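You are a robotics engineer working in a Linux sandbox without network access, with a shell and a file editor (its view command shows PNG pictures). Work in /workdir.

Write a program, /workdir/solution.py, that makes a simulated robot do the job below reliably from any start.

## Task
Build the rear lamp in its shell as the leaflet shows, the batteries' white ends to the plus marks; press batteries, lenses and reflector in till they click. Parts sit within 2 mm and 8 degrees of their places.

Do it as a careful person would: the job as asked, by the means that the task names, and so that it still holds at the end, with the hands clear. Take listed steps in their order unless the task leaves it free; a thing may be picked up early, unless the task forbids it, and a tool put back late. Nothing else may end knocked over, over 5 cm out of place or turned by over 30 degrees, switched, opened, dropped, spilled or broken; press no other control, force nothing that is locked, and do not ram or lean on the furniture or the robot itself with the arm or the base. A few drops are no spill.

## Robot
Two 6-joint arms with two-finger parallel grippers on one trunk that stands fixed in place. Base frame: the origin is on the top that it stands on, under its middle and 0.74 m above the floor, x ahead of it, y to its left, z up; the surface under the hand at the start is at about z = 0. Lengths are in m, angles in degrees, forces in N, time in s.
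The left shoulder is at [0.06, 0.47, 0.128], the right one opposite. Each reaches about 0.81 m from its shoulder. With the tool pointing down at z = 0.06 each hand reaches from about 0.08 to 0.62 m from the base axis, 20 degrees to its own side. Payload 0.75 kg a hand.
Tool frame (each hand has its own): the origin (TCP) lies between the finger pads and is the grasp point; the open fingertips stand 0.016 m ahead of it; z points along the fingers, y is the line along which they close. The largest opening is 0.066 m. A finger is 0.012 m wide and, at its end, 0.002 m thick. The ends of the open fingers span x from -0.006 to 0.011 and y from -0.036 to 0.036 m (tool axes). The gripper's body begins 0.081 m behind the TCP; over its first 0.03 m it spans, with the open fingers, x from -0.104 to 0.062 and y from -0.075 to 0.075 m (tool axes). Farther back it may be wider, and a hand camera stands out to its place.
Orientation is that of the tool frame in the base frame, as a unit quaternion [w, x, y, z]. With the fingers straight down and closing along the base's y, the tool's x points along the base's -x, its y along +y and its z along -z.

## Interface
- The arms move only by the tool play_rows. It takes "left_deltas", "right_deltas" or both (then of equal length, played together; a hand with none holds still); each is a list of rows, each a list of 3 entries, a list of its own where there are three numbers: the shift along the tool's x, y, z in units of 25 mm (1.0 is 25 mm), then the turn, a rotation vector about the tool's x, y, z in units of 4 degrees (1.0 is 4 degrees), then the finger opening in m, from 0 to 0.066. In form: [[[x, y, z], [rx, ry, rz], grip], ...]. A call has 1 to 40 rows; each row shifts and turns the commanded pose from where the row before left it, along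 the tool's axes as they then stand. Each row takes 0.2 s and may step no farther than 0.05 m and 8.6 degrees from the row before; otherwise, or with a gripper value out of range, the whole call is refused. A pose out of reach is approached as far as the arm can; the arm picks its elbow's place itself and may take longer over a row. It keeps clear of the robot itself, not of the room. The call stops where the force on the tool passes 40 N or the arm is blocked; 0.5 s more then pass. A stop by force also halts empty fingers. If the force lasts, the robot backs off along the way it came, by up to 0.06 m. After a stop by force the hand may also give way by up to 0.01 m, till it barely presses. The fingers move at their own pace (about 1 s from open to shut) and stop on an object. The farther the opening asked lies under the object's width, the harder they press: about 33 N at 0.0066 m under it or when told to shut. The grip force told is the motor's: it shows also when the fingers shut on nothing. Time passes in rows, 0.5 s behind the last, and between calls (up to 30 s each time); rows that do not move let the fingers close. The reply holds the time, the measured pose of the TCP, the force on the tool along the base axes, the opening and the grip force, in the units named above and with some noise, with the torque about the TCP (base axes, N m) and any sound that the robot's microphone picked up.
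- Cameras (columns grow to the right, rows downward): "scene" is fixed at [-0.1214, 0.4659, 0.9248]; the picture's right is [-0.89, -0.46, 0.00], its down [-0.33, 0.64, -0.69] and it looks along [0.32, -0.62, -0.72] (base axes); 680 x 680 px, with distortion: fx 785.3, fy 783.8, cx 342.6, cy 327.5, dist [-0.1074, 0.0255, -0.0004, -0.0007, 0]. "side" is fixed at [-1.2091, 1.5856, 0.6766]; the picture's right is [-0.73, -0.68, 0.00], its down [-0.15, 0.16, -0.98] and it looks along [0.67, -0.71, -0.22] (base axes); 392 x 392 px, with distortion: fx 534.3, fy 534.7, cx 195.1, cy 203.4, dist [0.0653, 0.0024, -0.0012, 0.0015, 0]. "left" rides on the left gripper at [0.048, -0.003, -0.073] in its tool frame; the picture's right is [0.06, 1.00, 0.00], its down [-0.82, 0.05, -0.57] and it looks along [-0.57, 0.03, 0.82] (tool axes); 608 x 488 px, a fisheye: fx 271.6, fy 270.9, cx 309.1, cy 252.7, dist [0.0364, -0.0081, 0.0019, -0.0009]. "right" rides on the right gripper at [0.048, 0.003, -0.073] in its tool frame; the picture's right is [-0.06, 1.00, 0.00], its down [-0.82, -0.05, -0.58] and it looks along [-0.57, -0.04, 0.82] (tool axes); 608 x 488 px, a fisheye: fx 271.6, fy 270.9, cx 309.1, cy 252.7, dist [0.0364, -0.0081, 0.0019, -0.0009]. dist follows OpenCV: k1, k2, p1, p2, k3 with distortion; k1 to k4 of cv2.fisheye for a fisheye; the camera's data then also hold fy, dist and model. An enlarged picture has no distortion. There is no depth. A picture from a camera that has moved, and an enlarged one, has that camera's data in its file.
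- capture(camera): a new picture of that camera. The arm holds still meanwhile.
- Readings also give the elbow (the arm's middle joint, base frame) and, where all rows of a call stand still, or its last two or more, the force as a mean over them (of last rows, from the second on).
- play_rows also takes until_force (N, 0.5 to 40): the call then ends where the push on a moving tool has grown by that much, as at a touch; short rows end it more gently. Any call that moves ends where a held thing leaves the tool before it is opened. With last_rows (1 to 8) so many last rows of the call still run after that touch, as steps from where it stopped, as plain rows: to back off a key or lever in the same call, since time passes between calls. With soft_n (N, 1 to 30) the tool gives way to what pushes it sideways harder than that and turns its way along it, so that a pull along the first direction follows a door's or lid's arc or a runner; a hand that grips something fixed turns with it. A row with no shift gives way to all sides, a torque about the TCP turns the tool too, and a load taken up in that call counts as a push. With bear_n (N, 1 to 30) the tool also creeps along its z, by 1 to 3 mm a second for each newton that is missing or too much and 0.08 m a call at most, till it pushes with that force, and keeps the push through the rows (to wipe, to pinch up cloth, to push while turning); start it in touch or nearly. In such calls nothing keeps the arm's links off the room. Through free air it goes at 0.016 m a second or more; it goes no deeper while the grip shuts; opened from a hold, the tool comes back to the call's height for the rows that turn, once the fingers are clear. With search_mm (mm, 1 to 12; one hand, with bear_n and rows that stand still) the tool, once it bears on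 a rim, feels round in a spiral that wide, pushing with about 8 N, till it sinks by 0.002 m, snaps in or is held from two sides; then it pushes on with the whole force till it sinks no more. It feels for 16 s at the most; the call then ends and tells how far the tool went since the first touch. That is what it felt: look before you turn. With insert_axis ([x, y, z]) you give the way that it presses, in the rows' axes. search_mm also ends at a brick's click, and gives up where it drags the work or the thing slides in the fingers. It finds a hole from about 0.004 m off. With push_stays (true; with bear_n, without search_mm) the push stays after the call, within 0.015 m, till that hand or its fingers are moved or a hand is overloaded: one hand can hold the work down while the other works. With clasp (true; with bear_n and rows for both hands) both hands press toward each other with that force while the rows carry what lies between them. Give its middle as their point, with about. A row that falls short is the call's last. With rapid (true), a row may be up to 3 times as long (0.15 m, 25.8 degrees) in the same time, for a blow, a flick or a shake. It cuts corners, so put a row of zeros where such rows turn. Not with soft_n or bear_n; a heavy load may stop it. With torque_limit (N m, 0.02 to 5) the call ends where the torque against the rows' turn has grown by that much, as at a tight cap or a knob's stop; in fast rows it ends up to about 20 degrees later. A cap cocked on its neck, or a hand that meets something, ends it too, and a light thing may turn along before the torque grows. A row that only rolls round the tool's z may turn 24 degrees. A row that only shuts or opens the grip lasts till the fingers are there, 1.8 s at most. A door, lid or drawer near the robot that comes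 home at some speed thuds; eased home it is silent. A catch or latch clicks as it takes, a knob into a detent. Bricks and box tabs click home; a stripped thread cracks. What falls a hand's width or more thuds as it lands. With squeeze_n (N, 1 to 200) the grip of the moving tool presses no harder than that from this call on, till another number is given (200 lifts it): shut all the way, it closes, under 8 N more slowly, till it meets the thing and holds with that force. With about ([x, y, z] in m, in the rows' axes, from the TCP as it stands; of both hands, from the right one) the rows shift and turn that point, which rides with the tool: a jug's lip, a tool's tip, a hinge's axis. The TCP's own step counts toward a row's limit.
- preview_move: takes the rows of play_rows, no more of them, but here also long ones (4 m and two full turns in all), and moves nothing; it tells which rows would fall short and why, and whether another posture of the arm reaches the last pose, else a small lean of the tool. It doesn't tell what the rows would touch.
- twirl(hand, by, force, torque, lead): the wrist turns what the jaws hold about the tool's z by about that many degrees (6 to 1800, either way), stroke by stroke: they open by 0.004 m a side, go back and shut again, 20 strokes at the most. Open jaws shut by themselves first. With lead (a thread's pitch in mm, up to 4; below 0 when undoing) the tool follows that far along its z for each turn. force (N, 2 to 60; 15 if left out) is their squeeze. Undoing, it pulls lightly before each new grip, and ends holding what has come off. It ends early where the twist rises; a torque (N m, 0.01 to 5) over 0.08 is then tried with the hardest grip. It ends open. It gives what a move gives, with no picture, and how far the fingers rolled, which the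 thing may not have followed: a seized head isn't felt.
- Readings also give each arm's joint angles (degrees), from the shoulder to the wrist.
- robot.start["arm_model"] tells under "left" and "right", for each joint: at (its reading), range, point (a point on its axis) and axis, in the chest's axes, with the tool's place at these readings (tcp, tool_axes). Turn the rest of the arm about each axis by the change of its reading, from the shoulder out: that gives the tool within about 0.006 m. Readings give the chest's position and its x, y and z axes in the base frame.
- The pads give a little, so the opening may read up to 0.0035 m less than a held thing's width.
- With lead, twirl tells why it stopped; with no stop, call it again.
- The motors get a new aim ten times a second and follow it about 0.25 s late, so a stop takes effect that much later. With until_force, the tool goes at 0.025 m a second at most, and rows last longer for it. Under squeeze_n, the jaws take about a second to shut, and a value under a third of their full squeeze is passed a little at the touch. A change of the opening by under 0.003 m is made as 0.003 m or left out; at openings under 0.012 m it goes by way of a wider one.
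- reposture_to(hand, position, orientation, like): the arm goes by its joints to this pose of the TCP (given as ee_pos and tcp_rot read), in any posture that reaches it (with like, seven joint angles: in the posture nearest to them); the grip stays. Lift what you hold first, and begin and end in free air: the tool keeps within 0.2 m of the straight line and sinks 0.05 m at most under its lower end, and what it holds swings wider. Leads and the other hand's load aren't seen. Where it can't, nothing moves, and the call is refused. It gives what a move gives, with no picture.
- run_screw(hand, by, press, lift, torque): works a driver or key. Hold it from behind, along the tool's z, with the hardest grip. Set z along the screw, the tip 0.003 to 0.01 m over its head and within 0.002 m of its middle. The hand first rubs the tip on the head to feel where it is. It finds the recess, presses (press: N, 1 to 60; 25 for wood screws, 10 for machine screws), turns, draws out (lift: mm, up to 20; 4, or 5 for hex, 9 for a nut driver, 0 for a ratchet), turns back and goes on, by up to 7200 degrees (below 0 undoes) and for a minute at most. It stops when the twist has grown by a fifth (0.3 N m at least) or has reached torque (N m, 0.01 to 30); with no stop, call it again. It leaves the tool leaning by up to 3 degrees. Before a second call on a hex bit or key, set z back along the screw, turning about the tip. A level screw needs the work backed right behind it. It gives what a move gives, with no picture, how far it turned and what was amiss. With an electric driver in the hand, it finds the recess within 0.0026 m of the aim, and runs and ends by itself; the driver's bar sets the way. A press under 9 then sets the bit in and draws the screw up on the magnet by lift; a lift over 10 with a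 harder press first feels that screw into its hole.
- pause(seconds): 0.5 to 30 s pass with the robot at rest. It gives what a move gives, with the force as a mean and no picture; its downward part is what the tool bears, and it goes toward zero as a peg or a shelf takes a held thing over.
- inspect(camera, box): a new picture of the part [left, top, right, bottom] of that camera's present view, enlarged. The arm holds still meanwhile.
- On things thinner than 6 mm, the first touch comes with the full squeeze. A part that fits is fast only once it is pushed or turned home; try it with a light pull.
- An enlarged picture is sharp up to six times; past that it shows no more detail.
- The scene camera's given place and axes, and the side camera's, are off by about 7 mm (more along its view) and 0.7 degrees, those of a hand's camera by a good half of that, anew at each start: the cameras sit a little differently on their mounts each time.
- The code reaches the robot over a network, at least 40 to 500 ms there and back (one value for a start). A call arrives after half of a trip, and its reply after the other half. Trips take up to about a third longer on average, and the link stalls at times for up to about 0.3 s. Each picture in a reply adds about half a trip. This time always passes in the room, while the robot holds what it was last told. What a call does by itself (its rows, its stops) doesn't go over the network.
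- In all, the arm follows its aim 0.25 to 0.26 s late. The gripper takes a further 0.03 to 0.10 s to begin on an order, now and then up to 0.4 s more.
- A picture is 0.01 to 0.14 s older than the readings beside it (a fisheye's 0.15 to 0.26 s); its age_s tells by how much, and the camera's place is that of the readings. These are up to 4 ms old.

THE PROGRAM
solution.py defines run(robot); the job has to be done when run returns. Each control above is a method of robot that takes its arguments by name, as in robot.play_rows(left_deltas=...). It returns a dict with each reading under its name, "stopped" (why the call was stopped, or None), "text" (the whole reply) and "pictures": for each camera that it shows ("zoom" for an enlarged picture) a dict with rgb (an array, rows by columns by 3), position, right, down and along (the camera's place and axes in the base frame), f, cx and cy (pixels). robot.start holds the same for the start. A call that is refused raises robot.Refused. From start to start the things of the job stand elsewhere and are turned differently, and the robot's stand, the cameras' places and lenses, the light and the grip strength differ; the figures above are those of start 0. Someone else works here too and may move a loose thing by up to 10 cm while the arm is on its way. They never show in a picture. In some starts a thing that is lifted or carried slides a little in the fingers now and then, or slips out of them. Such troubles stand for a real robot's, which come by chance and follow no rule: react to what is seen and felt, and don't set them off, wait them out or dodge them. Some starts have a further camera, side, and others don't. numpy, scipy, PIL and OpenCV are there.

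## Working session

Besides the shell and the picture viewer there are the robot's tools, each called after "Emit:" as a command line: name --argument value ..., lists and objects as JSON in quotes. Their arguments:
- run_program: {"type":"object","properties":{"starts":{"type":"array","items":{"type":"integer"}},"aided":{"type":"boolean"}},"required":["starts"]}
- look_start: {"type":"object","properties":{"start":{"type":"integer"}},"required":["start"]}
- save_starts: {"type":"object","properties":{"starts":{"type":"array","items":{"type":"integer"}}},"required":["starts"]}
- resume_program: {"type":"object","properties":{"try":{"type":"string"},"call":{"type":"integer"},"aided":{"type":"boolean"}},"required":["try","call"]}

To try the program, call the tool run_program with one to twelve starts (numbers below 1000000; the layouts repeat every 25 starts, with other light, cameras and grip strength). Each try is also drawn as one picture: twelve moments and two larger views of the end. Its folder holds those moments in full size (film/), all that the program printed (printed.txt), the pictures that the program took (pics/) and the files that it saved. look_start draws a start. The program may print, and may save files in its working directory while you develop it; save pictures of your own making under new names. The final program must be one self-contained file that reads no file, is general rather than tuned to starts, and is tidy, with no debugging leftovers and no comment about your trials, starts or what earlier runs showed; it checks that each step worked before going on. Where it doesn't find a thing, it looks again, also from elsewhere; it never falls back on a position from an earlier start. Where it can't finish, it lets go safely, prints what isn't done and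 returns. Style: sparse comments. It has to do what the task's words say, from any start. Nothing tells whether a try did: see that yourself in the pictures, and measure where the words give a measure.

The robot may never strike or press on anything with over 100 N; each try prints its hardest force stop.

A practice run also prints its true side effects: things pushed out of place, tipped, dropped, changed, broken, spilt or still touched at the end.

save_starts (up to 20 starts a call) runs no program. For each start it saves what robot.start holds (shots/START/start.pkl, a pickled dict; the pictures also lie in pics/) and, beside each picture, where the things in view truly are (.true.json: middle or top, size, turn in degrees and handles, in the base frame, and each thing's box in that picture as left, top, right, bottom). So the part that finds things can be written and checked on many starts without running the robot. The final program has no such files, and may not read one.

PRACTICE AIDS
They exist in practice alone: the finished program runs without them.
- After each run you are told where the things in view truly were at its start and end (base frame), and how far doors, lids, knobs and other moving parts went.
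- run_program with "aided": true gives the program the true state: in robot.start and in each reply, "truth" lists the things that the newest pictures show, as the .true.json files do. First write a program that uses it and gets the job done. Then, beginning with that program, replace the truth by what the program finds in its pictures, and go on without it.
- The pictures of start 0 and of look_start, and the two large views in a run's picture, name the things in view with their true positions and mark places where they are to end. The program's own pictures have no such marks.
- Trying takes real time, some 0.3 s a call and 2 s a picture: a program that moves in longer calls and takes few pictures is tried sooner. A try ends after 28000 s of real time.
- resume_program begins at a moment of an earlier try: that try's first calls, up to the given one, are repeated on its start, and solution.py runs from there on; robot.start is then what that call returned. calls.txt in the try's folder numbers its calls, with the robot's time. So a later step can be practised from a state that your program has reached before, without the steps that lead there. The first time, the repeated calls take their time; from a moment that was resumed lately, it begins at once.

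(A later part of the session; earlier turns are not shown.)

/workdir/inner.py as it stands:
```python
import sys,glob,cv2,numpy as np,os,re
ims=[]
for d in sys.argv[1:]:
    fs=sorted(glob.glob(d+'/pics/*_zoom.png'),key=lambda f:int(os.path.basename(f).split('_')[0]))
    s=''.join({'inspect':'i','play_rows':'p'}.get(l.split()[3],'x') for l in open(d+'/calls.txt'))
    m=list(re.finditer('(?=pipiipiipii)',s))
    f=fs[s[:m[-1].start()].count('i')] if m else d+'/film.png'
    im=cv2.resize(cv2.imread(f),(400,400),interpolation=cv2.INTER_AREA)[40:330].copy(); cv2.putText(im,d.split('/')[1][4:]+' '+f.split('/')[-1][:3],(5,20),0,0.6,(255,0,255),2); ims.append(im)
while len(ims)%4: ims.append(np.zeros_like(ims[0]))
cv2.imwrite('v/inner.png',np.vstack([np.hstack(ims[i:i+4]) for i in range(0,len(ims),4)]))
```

Emit:
run_program --starts '[238,239,240,241,242,243,244,245,246,247,248,249]'

```text
start 238: the program ran to its end; ended at 1081 s after 624 calls; force stops 0; side effects: none; picture: runs/080_start238/film.png
truly, at the start (base frame, m): circuit board middle [0.165, -0.224, 0.008], turned 62.0 degrees; mirror cup middle [0.334, -0.497, 0.005], turned -72.0 degrees; mirror cup middle [0.314, -0.372, 0.009], turned 91.0 degrees; lamp button middle [0.259, -0.156, 0.01], turned -134.0 degrees; battery middle [0.233, -0.337, 0.009], turned -93.0 degrees; side lens middle [0.456, -0.227, 0.007], turned -30.0 degrees; battery middle [0.25, -0.276, 0.009], turned -100.0 degrees; side lens middle [0.164, -0.12, 0.003], turned -91.0 degrees; lamp lens middle [0.353, -0.039, 0.015], turned 96.0 degrees; reflector middle [0.429, -0.331, 0.015], turned -103.0 degrees; new jockey wheel middle [0.238, 0.355, 0.015], turned -90.0 degrees; cage plate middle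 [0.44, 0.222, 0.014], turned -90.0 degrees; new jockey wheel middle [0.238, 0.27, 0.015], turned -90.0 degrees; leaflet middle [0.629, 0.25, 0.133], turned -90.0 degrees; folded orange t-shirt middle [0.122, -0.713, 0.052], turned -180.0 degrees; lamp shell middle [0.33, -0.21, 0.012], turned -90.0 degrees
truly, at the end (base frame, m): circuit board middle [0.344, -0.209, 0.018], turned -90.0 degrees; lamp button middle [0.345, -0.209, 0.027], turned -29.0 degrees; battery middle [0.317, -0.185, 0.017], turned -89.0 degrees; side lens middle [0.331, -0.148, 0.018], turned 90.0 degrees; battery middle [0.317, -0.234, 0.016], turned -90.0 degrees; side lens middle [0.331, -0.271, 0.018], turned -90.0 degrees; lamp lens middle [0.344, -0.21, 0.018], turned 90.0 degrees; reflector middle [0.317, -0.21, 0.018], turned -90.0 degrees; lamp shell middle [0.331, -0.21, 0.012], turned -90.0 degrees; new jockey wheel middle [0.238, 0.355, 0.015], turned -90.0 degrees; leaflet middle [0.603, -0.245, 0.133], turned -93.0 degrees; cage plate middle [0.44, 0.222, 0.014], turned -90.0 degrees; new jockey wheel middle [0.238, 0.27, 0.015], turned -90.0 degrees; leaflet middle [0.629, 0.25, 0.133], turned -90.0 degrees; thumb nut middle [0.277, 0.188, 0.013], turned -90.0 degrees; sixteen-tooth cog middle [0.168, 0.71, 0.021], turned -90.0 degrees
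The rear lamp is built.

start 239: the program ran to its end; ended at 926 s after 567 calls; force stops 0; side effects: none; picture: runs/080_start239/film.png
truly, at the start (base frame, m): circuit board middle [0.103, -0.235, 0.006], turned 113.0 degrees; mirror cup middle [0.291, 0.001, 0.007], turned -57.0 degrees; mirror cup middle [0.265, -0.042, 0.009], turned -126.0 degrees; lamp button middle [0.249, -0.187, 0.01], turned -27.0 degrees; battery middle [0.346, -0.347, 0.009], turned -98.0 degrees; side lens middle [0.428, -0.255, 0.007], turned 33.0 degrees; battery middle [0.313, -0.341, 0.009], turned -84.0 degrees; side lens middle [0.508, -0.003, 0.003], turned 78.0 degrees; lamp lens middle [0.423, -0.119, 0.015], turned -91.0 degrees; reflector middle [0.296, -0.085, 0.015], turned 180.0 degrees; new jockey wheel middle [0.238, 0.355, 0.015], turned -90.0 degrees; leaflet middle [0.594, -0.27, 0.133], turned -92.0 degrees; lamp shell middle [0.33, -0.21, 0.012], turned -90.0 degrees; cage plate middle [0.44, 0.222, 0.014], turned -90.0 degrees; new jockey wheel middle [0.238, 0.27, 0.015], turned -90.0 degrees; leaflet middle [0.629, 0.25, 0.133], turned -90.0 degrees
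truly, at the end (base frame, m): circuit board middle [0.344, -0.209, 0.018], turned -90.0 degrees; mirror cup middle [0.344, -0.187, 0.019], turned -70.0 degrees; mirror cup middle [0.344, -0.231, 0.019], turned 174.0 degrees; lamp button middle [0.344, -0.209, 0.027], turned -57.0 degrees; battery middle [0.317, -0.234, 0.016], turned -90.0 degrees; side lens middle [0.33, -0.148, 0.018], turned 90.0 degrees; battery middle [0.317, -0.185, 0.016], turned -90.0 degrees; side lens middle [0.33, -0.271, 0.018], turned -90.0 degrees; lamp lens middle [0.344, -0.21, 0.018], turned -90.0 degrees; reflector middle [0.317, -0.21, 0.018], turned -90.0 degrees; lamp shell middle [0.33, -0.21, 0.012], turned -90.0 degrees; leaflet middle [0.594, -0.27, 0.133], turned -92.0 degrees; new jockey wheel middle [0.238, 0.355, 0.015], turned -90.0 degrees; cage plate middle [0.44, 0.222, 0.014], turned -90.0 degrees; new jockey wheel middle [0.238, 0.27, 0.015], turned -90.0 degrees; leaflet middle [0.629, 0.25, 0.133], turned -90.0 degrees
The rear lamp is built.

start 240: the program ran to its end; ended at 934 s after 575 calls; force stops 0; side effects: none; picture: runs/080_start240/film.png
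truly, at the start (base frame, m): circuit board middle [0.25, -0.26, 0.01], turned 108.0 degrees; mirror cup middle [0.273, -0.01, 0.009], turned -109.0 degrees; mirror cup middle [0.237, -0.007, 0.009], turned -169.0 degrees; lamp button middle [0.147, -0.284, 0.006], turned -151.0 degrees; battery middle [0.218, -0.355, 0.014], turned -90.0 degrees; side lens middle [0.421, -0.2, 0.007], turned -13.0 degrees; battery middle [0.263, -0.365, 0.014], turned -97.0 degrees; side lens middle [0.267, -0.114, 0.007], turned -178.0 degrees; lamp lens middle [0.455, -0.049, 0.015], turned 97.0 degrees; reflector middle [0.355, -0.356, 0.015], turned -156.0 degrees; new jockey wheel middle [0.238, 0.355, 0.015], turned -90.0 degrees; leaflet middle [0.614, -0.292, 0.133], turned -88.0 degrees; lamp shell middle [0.33, -0.21, 0.012], turned -90.0 degrees; cage plate middle [0.44, 0.222, 0.014], turned -90.0 degrees; new jockey wheel middle [0.238, 0.27, 0.015], turned -90.0 degrees; leaflet middle [0.629, 0.25, 0.133], turned -90.0 degrees
truly, at the end (base frame, m): circuit board middle [0.344, -0.209, 0.018], turned -90.0 degrees; mirror cup middle [0.344, -0.187, 0.019], turned -140.0 degrees; mirror cup middle [0.344, -0.231, 0.019], turned -6.0 degrees; lamp button middle [0.344, -0.209, 0.027], turned 88.0 degrees; battery middle [0.317, -0.234, 0.016], turned -90.0 degrees; side lens middle [0.33, -0.148, 0.018], turned 90.0 degrees; battery middle [0.317, -0.185, 0.016], turned -90.0 degrees; side lens middle [0.33, -0.271, 0.018], turned -90.0 degrees; lamp lens middle [0.344, -0.21, 0.018], turned 90.0 degrees; reflector middle [0.317, -0.21, 0.018], turned -90.0 degrees; lamp shell middle [0.33, -0.21, 0.012], turned -90.0 degrees; new jockey wheel middle [0.238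, 0.355, 0.015], turned -90.0 degrees; cage plate middle [0.44, 0.222, 0.014], turned -90.0 degrees; new jockey wheel middle [0.238, 0.27, 0.015], turned -90.0 degrees; leaflet middle [0.614, -0.292, 0.133], turned -88.0 degrees; leaflet middle [0.629, 0.25, 0.133], turned -90.0 degrees
The rear lamp is built.

start 241: the program ran to its end; ended at 920 s after 576 calls; force stops 0; side effects: none; picture: runs/080_start241/film.png
truly, at the start (base frame, m): circuit board middle [0.069, -0.196, 0.006], turned -139.0 degrees; mirror cup middle [0.431, -0.029, 0.009], turned 103.0 degrees; mirror cup middle [0.258, -0.224, 0.009], turned 92.0 degrees; lamp button middle [0.322, -0.109, 0.01], turned -97.0 degrees; battery middle [0.297, -0.352, 0.009], turned -102.0 degrees; side lens middle [0.387, -0.097, 0.007], turned -44.0 degrees; battery middle [0.262, -0.355, 0.014], turned -90.0 degrees; side lens middle [0.358, -0.334, 0.007], turned 47.0 degrees; lamp lens middle [0.133, -0.047, 0.011], turned 3.0 degrees; reflector middle [0.388, -0.423, 0.014], turned -125.0 degrees; lamp shell middle [0.33, -0.21, 0.012], turned -90.0 degrees; new jockey wheel middle [0.238, 0.355, 0.015], turned -90.0 degrees; cage plate middle [0.44, 0.222, 0.014], turned -90.0 degrees; new jockey wheel middle [0.238, 0.27, 0.015], turned -90.0 degrees; leaflet middle [0.629, 0.25, 0.133], turned -90.0 degrees; leaflet middle [0.629, -0.237, 0.133], turned -91.0 degrees
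truly, at the end (base frame, m): circuit board middle [0.344, -0.209, 0.018], turned -90.0 degrees; mirror cup middle [0.345, -0.187, 0.019], turned 103.0 degrees; mirror cup middle [0.345, -0.231, 0.019], turned 152.0 degrees; lamp button middle [0.345, -0.209, 0.027], turned -23.0 degrees; battery middle [0.317, -0.234, 0.016], turned -90.0 degrees; side lens middle [0.33, -0.148, 0.018], turned 90.0 degrees; battery middle [0.317, -0.185, 0.016], turned -90.0 degrees; side lens middle [0.331, -0.271, 0.018], turned -90.0 degrees; lamp lens middle [0.344, -0.21, 0.018], turned 90.0 degrees; reflector middle [0.317, -0.21, 0.018], turned -90.0 degrees; lamp shell middle [0.33, -0.21, 0.012], turned -90.0 degrees; new jockey wheel middle [0.238, 0.355, 0.015], turned -90.0 degrees; leaflet middle [0.629, -0.237, 0.133], turned -91.0 degrees; cage plate middle [0.44, 0.222, 0.014], turned -90.0 degrees; new jockey wheel middle [0.238, 0.27, 0.015], turned -90.0 degrees; leaflet middle [0.629, 0.25, 0.133], turned -90.0 degrees
The rear lamp is built.

start 242: the program ran to its end; ended at 1239 s after 614 calls; force stops 0; side effects: none; picture: runs/080_start242/film.png
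truly, at the start (base frame, m): circuit board middle [0.181, -0.144, 0.006], turned -90.0 degrees; mirror cup middle [0.339, -0.079, 0.009], turned 162.0 degrees; mirror cup middle [0.506, -0.063, 0.005], turned -89.0 degrees; lamp button middle [0.289, -0.442, 0.006], turned -38.0 degrees; battery middle [0.236, -0.237, 0.009], turned -105.0 degrees; side lens middle [0.185, -0.352, 0.006], turned 180.0 degrees; battery middle [0.364, -0.359, 0.009], turned -91.0 degrees; side lens middle [0.416, -0.18, 0.007], turned 138.0 degrees; lamp lens middle [0.407, -0.325, 0.015], turned 100.0 degrees; reflector middle [0.097, -0.205, 0.011], turned 126.0 degrees; scrap tray middle [0.295, 0.082, 0.011], turned -90.0 degrees; thumb nut middle [0.277, 0.188, 0.013], turned -90.0 degrees; thumb nut middle [0.222, 0.188, 0.013], turned -90.0 degrees; worn jockey wheel middle [0.47, 0.053, 0.003], turned -90.0 degrees; lamp shell middle [0.33, -0.21, 0.012], turned -90.0 degrees; worn jockey wheel middle [0.47, 0.115, 0.003], turned -90.0 degrees
truly, at the end (base frame, m): circuit board middle [0.344, -0.21, 0.018], turned -90.0 degrees; mirror cup middle [0.344, -0.188, 0.019], turned 133.0 degrees; mirror cup middle [0.345, -0.231, 0.019], turned 16.0 degrees; lamp button middle [0.344, -0.21, 0.027], turned -97.0 degrees; battery middle [0.317, -0.185, 0.016], turned -90.0 degrees; side lens middle [0.33, -0.148, 0.018], turned 90.0 degrees; battery middle [0.317, -0.234, 0.016], turned -90.0 degrees; side lens middle [0.33, -0.271, 0.018], turned -90.0 degrees; lamp lens middle [0.344, -0.209, 0.018], turned -90.0 degrees; reflector middle [0.317, -0.209, 0.018], turned -90.0 degrees; new jockey wheel middle [0.238, 0.355, 0.015], turned -90.0 degrees; lamp shell middle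 [0.33, -0.209, 0.012], turned -90.0 degrees; new jockey wheel middle [0.238, 0.27, 0.015], turned -90.0 degrees; thumb nut middle [0.277, 0.188, 0.013], turned -90.0 degrees; thumb nut middle [0.222, 0.188, 0.013], turned -90.0 degrees; cage plate middle [0.44, 0.222, 0.014], turned -90.0 degrees
Trying again: the battery has gone.
The rear lamp is built.

start 243: the program ran to its end; ended at 1131 s after 683 calls; force stops 0; side effects: none; picture: runs/080_start243/film.png
truly, at the start (base frame, m): circuit board middle [0.139, -0.1, 0.006], turned 89.0 degrees; mirror cup middle [0.258, -0.171, 0.009], turned -149.0 degrees; mirror cup middle [0.317, -0.051, 0.009], turned 143.0 degrees; lamp button middle [0.402, -0.449, 0.006], turned 168.0 degrees; battery middle [0.235, -0.373, 0.009], turned -91.0 degrees; side lens middle [0.102, -0.296, 0.003], turned 164.0 degrees; battery middle [0.337, -0.347, 0.009], turned -104.0 degrees; side lens middle [0.259, -0.292, 0.007], turned 77.0 degrees; lamp lens middle [0.436, -0.044, 0.015], turned 77.0 degrees; reflector middle [0.458, -0.338, 0.015], turned -81.0 degrees; new jockey wheel middle [0.238, 0.355, 0.015], turned -90.0 degrees; cage plate middle [0.44, 0.222, 0.014], turned -90.0 degrees; new jockey wheel middle [0.238, 0.27, 0.015], turned -90.0 degrees; leaflet middle [0.629, 0.25, 0.133], turned -90.0 degrees; thumb nut middle [0.277, 0.188, 0.013], turned -90.0 degrees; sixteen-tooth cog middle [0.168, 0.71, 0.021], turned -90.0 degrees
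truly, at the end (base frame, m): circuit board middle [0.344, -0.209, 0.018], turned -90.0 degrees; mirror cup middle [0.344, -0.231, 0.019], turned -178.0 degrees; mirror cup middle [0.344, -0.188, 0.019], turned -24.0 degrees; lamp button middle [0.345, -0.21, 0.027], turned 3.0 degrees; battery middle [0.317, -0.234, 0.016], turned -90.0 degrees; side lens middle [0.33, -0.271, 0.018], turned -90.0 degrees; battery middle [0.317, -0.185, 0.017], turned -89.0 degrees; side lens middle [0.33, -0.148, 0.018], turned 90.0 degrees; lamp lens middle [0.344, -0.209, 0.018], turned -90.0 degrees; reflector middle [0.317, -0.209, 0.018], turned -90.0 degrees; lamp shell middle [0.33, -0.209, 0.012], turned -90.0 degrees; new jockey wheel middle [0.238, 0.355, 0.015], turned -90.0 degrees; cage plate middle [0.44, 0.222, 0.014], turned -90.0 degrees; new jockey wheel middle [0.238, 0.27, 0.015], turned -90.0 degrees; leaflet middle [0.599, -0.299, 0.133], turned -91.0 degrees; leaflet middle [0.629, 0.25, 0.133], turned -90.0 degrees
Trying again: the circuit board has gone.
The rear lamp is built.

start 244: the program ran to its end; ended at 1027 s after 626 calls; force stops 0; side effects: none; picture: runs/080_start244/film.png
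truly, at the start (base frame, m): circuit board middle [0.277, -0.034, 0.015], turned -30.0 degrees; mirror cup middle [0.122, -0.072, 0.005], turned 94.0 degrees; mirror cup middle [0.297, -0.321, 0.009], turned -87.0 degrees; lamp button middle [0.409, -0.377, 0.01], turned -91.0 degrees; battery middle [0.218, -0.335, 0.014], turned -90.0 degrees; side lens middle [0.082, -0.232, 0.003], turned -77.0 degrees; battery middle [0.317, -0.37, 0.009], turned -105.0 degrees; side lens middle [0.406, -0.116, 0.007], turned 135.0 degrees; lamp lens middle [0.112, -0.164, 0.011], turned -167.0 degrees; reflector middle [0.114, -0.32, 0.011], turned 133.0 degrees; new jockey wheel middle [0.238, 0.355, 0.015], turned -90.0 degrees; lamp shell middle [0.33, -0.21, 0.012], turned -90.0 degrees; cage plate middle [0.44, 0.222, 0.014], turned -90.0 degrees; new jockey wheel middle [0.238, 0.27, 0.015], turned -90.0 degrees; leaflet middle [0.595, -0.307, 0.133], turned -94.0 degrees; leaflet middle [0.629, 0.25, 0.133], turned -90.0 degrees
truly, at the end (base frame, m): circuit board middle [0.344, -0.209, 0.018], turned -90.0 degrees; mirror cup middle [0.345, -0.231, 0.019], turned 94.0 degrees; mirror cup middle [0.345, -0.187, 0.019], turned -102.0 degrees; lamp button middle [0.345, -0.209, 0.027], turned -5.0 degrees; battery middle [0.317, -0.185, 0.016], turned -90.0 degrees; side lens middle [0.33, -0.148, 0.018], turned 90.0 degrees; battery middle [0.317, -0.234, 0.016], turned -90.0 degrees; side lens middle [0.33, -0.271, 0.018], turned -90.0 degrees; lamp lens middle [0.344, -0.21, 0.018], turned -90.0 degrees; reflector middle [0.317, -0.21, 0.018], turned 90.0 degrees; lamp shell middle [0.33, -0.21, 0.012], turned -90.0 degrees; new jockey wheel middle [0.238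, 0.355, 0.015], turned -90.0 degrees; leaflet middle [0.595, -0.307, 0.133], turned -94.0 degrees; cage plate middle [0.44, 0.222, 0.014], turned -90.0 degrees; new jockey wheel middle [0.238, 0.27, 0.015], turned -90.0 degrees; leaflet middle [0.629, 0.25, 0.133], turned -90.0 degrees
The rear lamp is built.

start 245: the program ran to its end; ended at 924 s after 559 calls; force stops 0; side effects: none; picture: runs/080_start245/film.png
truly, at the start (base frame, m): circuit board middle [0.169, -0.211, 0.006], turned -83.0 degrees; mirror cup middle [0.252, -0.276, 0.009], turned 45.0 degrees; mirror cup middle [0.406, -0.25, 0.009], turned -71.0 degrees; lamp button middle [0.264, -0.074, 0.01], turned -161.0 degrees; battery middle [0.218, -0.355, 0.014], turned -90.0 degrees; side lens middle [0.407, -0.188, 0.007], turned -48.0 degrees; battery middle [0.332, -0.348, 0.009], turned -67.0 degrees; side lens middle [0.437, -0.405, 0.007], turned -78.0 degrees; lamp lens middle [0.421, -0.085, 0.015], turned -68.0 degrees; reflector middle [0.296, -0.427, 0.014], turned -22.0 degrees; scrap tray middle [0.295, 0.082, 0.011], turned -90.0 degrees; thumb nut middle [0.277, 0.188, 0.013], turned -90.0 degrees; worn jockey wheel middle [0.47, 0.053, 0.003], turned -90.0 degrees; lamp shell middle [0.33, -0.21, 0.012], turned -90.0 degrees; thumb nut middle [0.222, 0.188, 0.013], turned -90.0 degrees; worn jockey wheel middle [0.47, 0.115, 0.003], turned -90.0 degrees
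truly, at the end (base frame, m): circuit board middle [0.344, -0.21, 0.018], turned -90.0 degrees; mirror cup middle [0.344, -0.188, 0.019], turned -33.0 degrees; mirror cup middle [0.345, -0.232, 0.019], turned -129.0 degrees; lamp button middle [0.344, -0.21, 0.027], turned -12.0 degrees; battery middle [0.317, -0.185, 0.017], turned -90.0 degrees; side lens middle [0.33, -0.148, 0.018], turned 90.0 degrees; battery middle [0.317, -0.234, 0.017], turned -90.0 degrees; side lens middle [0.33, -0.271, 0.018], turned -90.0 degrees; lamp lens middle [0.344, -0.21, 0.018], turned -90.0 degrees; reflector middle [0.317, -0.21, 0.018], turned -90.0 degrees; new jockey wheel middle [0.238, 0.355, 0.015], turned -90.0 degrees; lamp shell middle [0.33, -0.21, 0.012], turned -90.0 degrees; new jockey wheel middle [0.238, 0.27, 0.015], turned -90.0 degrees; thumb nut middle [0.277, 0.188, 0.013], turned -90.0 degrees; thumb nut middle [0.222, 0.188, 0.013], turned -90.0 degrees; cage plate middle [0.44, 0.222, 0.014], turned -90.0 degrees
The rear lamp is built.

start 246: the program ran to its end; ended at 837 s after 524 calls; force stops 0; side effects: none; picture: runs/080_start246/film.png
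truly, at the start (base frame, m): circuit board middle [0.189, -0.139, 0.016], turned -113.0 degrees; mirror cup middle [0.224, -0.272, 0.009], turned -11.0 degrees; mirror cup middle [0.109, -0.123, 0.005], turned 161.0 degrees; lamp button middle [0.356, -0.254, 0.01], turned -9.0 degrees; battery middle [0.18, -0.285, 0.009], turned -111.0 degrees; side lens middle [0.363, -0.217, 0.007], turned -92.0 degrees; battery middle [0.263, -0.397, 0.009], turned -71.0 degrees; side lens middle [0.37, -0.151, 0.007], turned 130.0 degrees; lamp lens middle [0.359, -0.071, 0.015], turned 26.0 degrees; reflector middle [0.338, -0.454, 0.015], turned 55.0 degrees; leaflet middle [0.544, -0.281, 0.133], turned -90.0 degrees; lamp shell middle [0.28, -0.26, 0.012], turned -90.0 degrees; new jockey wheel middle [0.188, 0.305, 0.015], turned -90.0 degrees; leaflet middle [0.579, 0.2, 0.133], turned -90.0 degrees; cage plate middle [0.39, 0.172, 0.014], turned -90.0 degrees; new jockey wheel middle [0.188, 0.22, 0.015], turned -90.0 degrees
truly, at the end (base frame, m): circuit board middle [0.294, -0.26, 0.018], turned -90.0 degrees; lamp button middle [0.294, -0.26, 0.027], turned -7.0 degrees; battery middle [0.267, -0.235, 0.017], turned -90.0 degrees; side lens middle [0.28, -0.198, 0.018], turned 90.0 degrees; side lens middle [0.28, -0.321, 0.018], turned -90.0 degrees; lamp lens middle [0.294, -0.26, 0.018], turned -90.0 degrees; reflector middle [0.267, -0.26, 0.018], turned 90.0 degrees; lamp shell middle [0.28, -0.26, 0.012], turned -90.0 degrees; leaflet middle [0.544, -0.281, 0.133], turned -90.0 degrees; new jockey wheel middle [0.188, 0.305, 0.015], turned -90.0 degrees; leaflet middle [0.579, 0.2, 0.133], turned -90.0 degrees; cage plate middle [0.39, 0.172, 0.014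], turned -90.0 degrees; new jockey wheel middle [0.188, 0.22, 0.015], turned -90.0 degrees; sixteen-tooth cog middle [0.118, 0.66, 0.021], turned -90.0 degrees; worn jockey wheel middle [0.42, 0.003, 0.003], turned -90.0 degrees; leaflet middle [0.349, 0.85, 0.133], turned -90.0 degrees
The rear lamp is built.

start 247: the program ran to its end; ended at 1035 s after 595 calls; force stops 0; side effects: none; picture: runs/080_start247/film.png
truly, at the start (base frame, m): circuit board middle [0.322, -0.08, 0.016], turned -56.0 degrees; mirror cup middle [0.223, -0.194, 0.009], turned 73.0 degrees; mirror cup middle [0.402, 0.042, 0.005], turned -32.0 degrees; lamp button middle [0.423, 0.01, 0.006], turned 92.0 degrees; battery middle [0.236, -0.291, 0.009], turned -82.0 degrees; side lens middle [0.406, -0.242, 0.007], turned 14.0 degrees; battery middle [0.38, -0.349, 0.009], turned -86.0 degrees; side lens middle [0.436, -0.184, 0.007], turned -115.0 degrees; lamp lens middle [0.413, -0.084, 0.015], turned 80.0 degrees; reflector middle [0.113, -0.29, 0.011], turned 142.0 degrees; new jockey wheel middle [0.238, 0.355, 0.015], turned -90.0 degrees; lamp shell middle [0.33, -0.21, 0.012], turned -90.0 degrees; cage plate middle [0.44, 0.222, 0.014], turned -90.0 degrees; new jockey wheel middle [0.238, 0.27, 0.015], turned -90.0 degrees; leaflet middle [0.629, 0.25, 0.133], turned -90.0 degrees; leaflet middle [0.598, -0.242, 0.133], turned -93.0 degrees
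truly, at the end (base frame, m): circuit board middle [0.344, -0.21, 0.018], turned -90.0 degrees; mirror cup middle [0.344, -0.188, 0.019], turned 25.0 degrees; mirror cup middle [0.344, -0.232, 0.019], turned 0.0 degrees; lamp button middle [0.345, -0.21, 0.027], turned 136.0 degrees; battery middle [0.317, -0.234, 0.016], turned -90.0 degrees; side lens middle [0.33, -0.148, 0.018], turned 90.0 degrees; battery middle [0.317, -0.185, 0.017], turned -90.0 degrees; side lens middle [0.33, -0.271, 0.018], turned -90.0 degrees; lamp lens middle [0.344, -0.21, 0.018], turned 90.0 degrees; reflector middle [0.317, -0.21, 0.018], turned -90.0 degrees; lamp shell middle [0.33, -0.21, 0.012], turned -90.0 degrees; new jockey wheel middle [0.238, 0.355, 0.015], turned -90.0 degrees; leaflet middle [0.598, -0.242, 0.133], turned -93.0 degrees; cage plate middle [0.44, 0.222, 0.014], turned -90.0 degrees; new jockey wheel middle [0.238, 0.27, 0.015], turned -90.0 degrees; leaflet middle [0.629, 0.25, 0.133], turned -90.0 degrees
The rear lamp is built.

start 248: the program ran to its end; ended at 1032 s after 614 calls; force stops 0; side effects: none; picture: runs/080_start248/film.png
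truly, at the start (base frame, m): circuit board middle [0.184, -0.086, 0.01], turned -9.0 degrees; mirror cup middle [0.355, 0.006, 0.005], turned 34.0 degrees; mirror cup middle [0.093, -0.072, 0.005], turned -43.0 degrees; lamp button middle [0.305, -0.313, 0.01], turned 103.0 degrees; battery middle [0.245, -0.268, 0.009], turned -87.0 degrees; side lens middle [0.422, -0.119, 0.007], turned -80.0 degrees; battery middle [0.262, -0.355, 0.014], turned -90.0 degrees; side lens middle [0.43, -0.041, 0.007], turned 122.0 degrees; lamp lens middle [0.421, -0.255, 0.015], turned 85.0 degrees; reflector middle [0.339, -0.421, 0.015], turned 103.0 degrees; lamp shell middle [0.33, -0.21, 0.012], turned -90.0 degrees; new jockey wheel middle [0.238, 0.355, 0.015], turned -90.0 degrees; cage plate middle [0.44, 0.222, 0.014], turned -90.0 degrees; new jockey wheel middle [0.238, 0.27, 0.015], turned -90.0 degrees; leaflet middle [0.629, 0.25, 0.133], turned -90.0 degrees; leaflet middle [0.604, -0.239, 0.133], turned -86.0 degrees
truly, at the end (base frame, m): circuit board middle [0.345, -0.21, 0.018], turned -90.0 degrees; mirror cup middle [0.345, -0.232, 0.019], turned 164.0 degrees; mirror cup middle [0.345, -0.188, 0.019], turned 138.0 degrees; lamp button middle [0.345, -0.21, 0.027], turned 88.0 degrees; battery middle [0.317, -0.234, 0.016], turned -90.0 degrees; side lens middle [0.33, -0.271, 0.018], turned -90.0 degrees; battery middle [0.317, -0.185, 0.016], turned -90.0 degrees; side lens middle [0.33, -0.148, 0.018], turned 90.0 degrees; lamp lens middle [0.344, -0.21, 0.018], turned -90.0 degrees; reflector middle [0.317, -0.21, 0.018], turned -90.0 degrees; lamp shell middle [0.33, -0.21, 0.012], turned -90.0 degrees; new jockey wheel middle [0.238, 0.355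, 0.015], turned -90.0 degrees; leaflet middle [0.604, -0.239, 0.133], turned -86.0 degrees; cage plate middle [0.44, 0.222, 0.014], turned -90.0 degrees; new jockey wheel middle [0.238, 0.27, 0.015], turned -90.0 degrees; leaflet middle [0.629, 0.25, 0.133], turned -90.0 degrees
The rear lamp is built.

start 249: the program ran to its end; ended at 972 s after 538 calls; force stops 0; side effects: none; picture: runs/080_start249/film.png
truly, at the start (base frame, m): circuit board middle [0.207, -0.04, 0.016], turned -79.0 degrees; mirror cup middle [0.316, -0.423, 0.005], turned -172.0 degrees; mirror cup middle [0.407, -0.322, 0.009], turned 80.0 degrees; lamp button middle [0.274, -0.171, 0.01], turned -75.0 degrees; battery middle [0.341, -0.349, 0.009], turned -117.0 degrees; side lens middle [0.143, -0.106, 0.003], turned 126.0 degrees; battery middle [0.292, -0.362, 0.009], turned -98.0 degrees; side lens middle [0.125, -0.217, 0.003], turned -126.0 degrees; lamp lens middle [0.233, -0.271, 0.015], turned 146.0 degrees; reflector middle [0.424, -0.219, 0.015], turned 127.0 degrees; new jockey wheel middle [0.238, 0.355, 0.015], turned -90.0 degrees; cage plate middle [0.44, 0.222, 0.014], turned -90.0 degrees; new jockey wheel middle [0.238, 0.27, 0.015], turned -90.0 degrees; leaflet middle [0.629, 0.25, 0.133], turned -90.0 degrees; thumb nut middle [0.277, 0.188, 0.013], turned -90.0 degrees; sixteen-tooth cog middle [0.168, 0.71, 0.021], turned -90.0 degrees
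truly, at the end (base frame, m): circuit board middle [0.343, -0.21, 0.018], turned -90.0 degrees; mirror cup middle [0.343, -0.232, 0.019], turned 105.0 degrees; mirror cup middle [0.343, -0.188, 0.019], turned -146.0 degrees; lamp button middle [0.343, -0.21, 0.027], turned -91.0 degrees; battery middle [0.316, -0.235, 0.016], turned -90.0 degrees; side lens middle [0.33, -0.272, 0.018], turned -90.0 degrees; battery middle [0.316, -0.186, 0.016], turned -90.0 degrees; side lens middle [0.33, -0.149, 0.018], turned 90.0 degrees; lamp lens middle [0.344, -0.21, 0.018], turned -90.0 degrees; reflector middle [0.316, -0.21, 0.018], turned 90.0 degrees; lamp shell middle [0.33, -0.21, 0.012], turned -90.0 degrees; new jockey wheel middle [0.238, 0.355, 0.015], turned -90.0 degrees; cage plate middle [0.44, 0.222, 0.014], turned -90.0 degrees; new jockey wheel middle [0.238, 0.27, 0.015], turned -90.0 degrees; leaflet middle [0.629, 0.25, 0.133], turned -90.0 degrees; leaflet middle [0.61, -0.288, 0.133], turned -85.0 degrees
The rear lamp is built.
```

```bash
cd /workdir; python3 inner.py runs/080_start*
```

```text
(no output)
```

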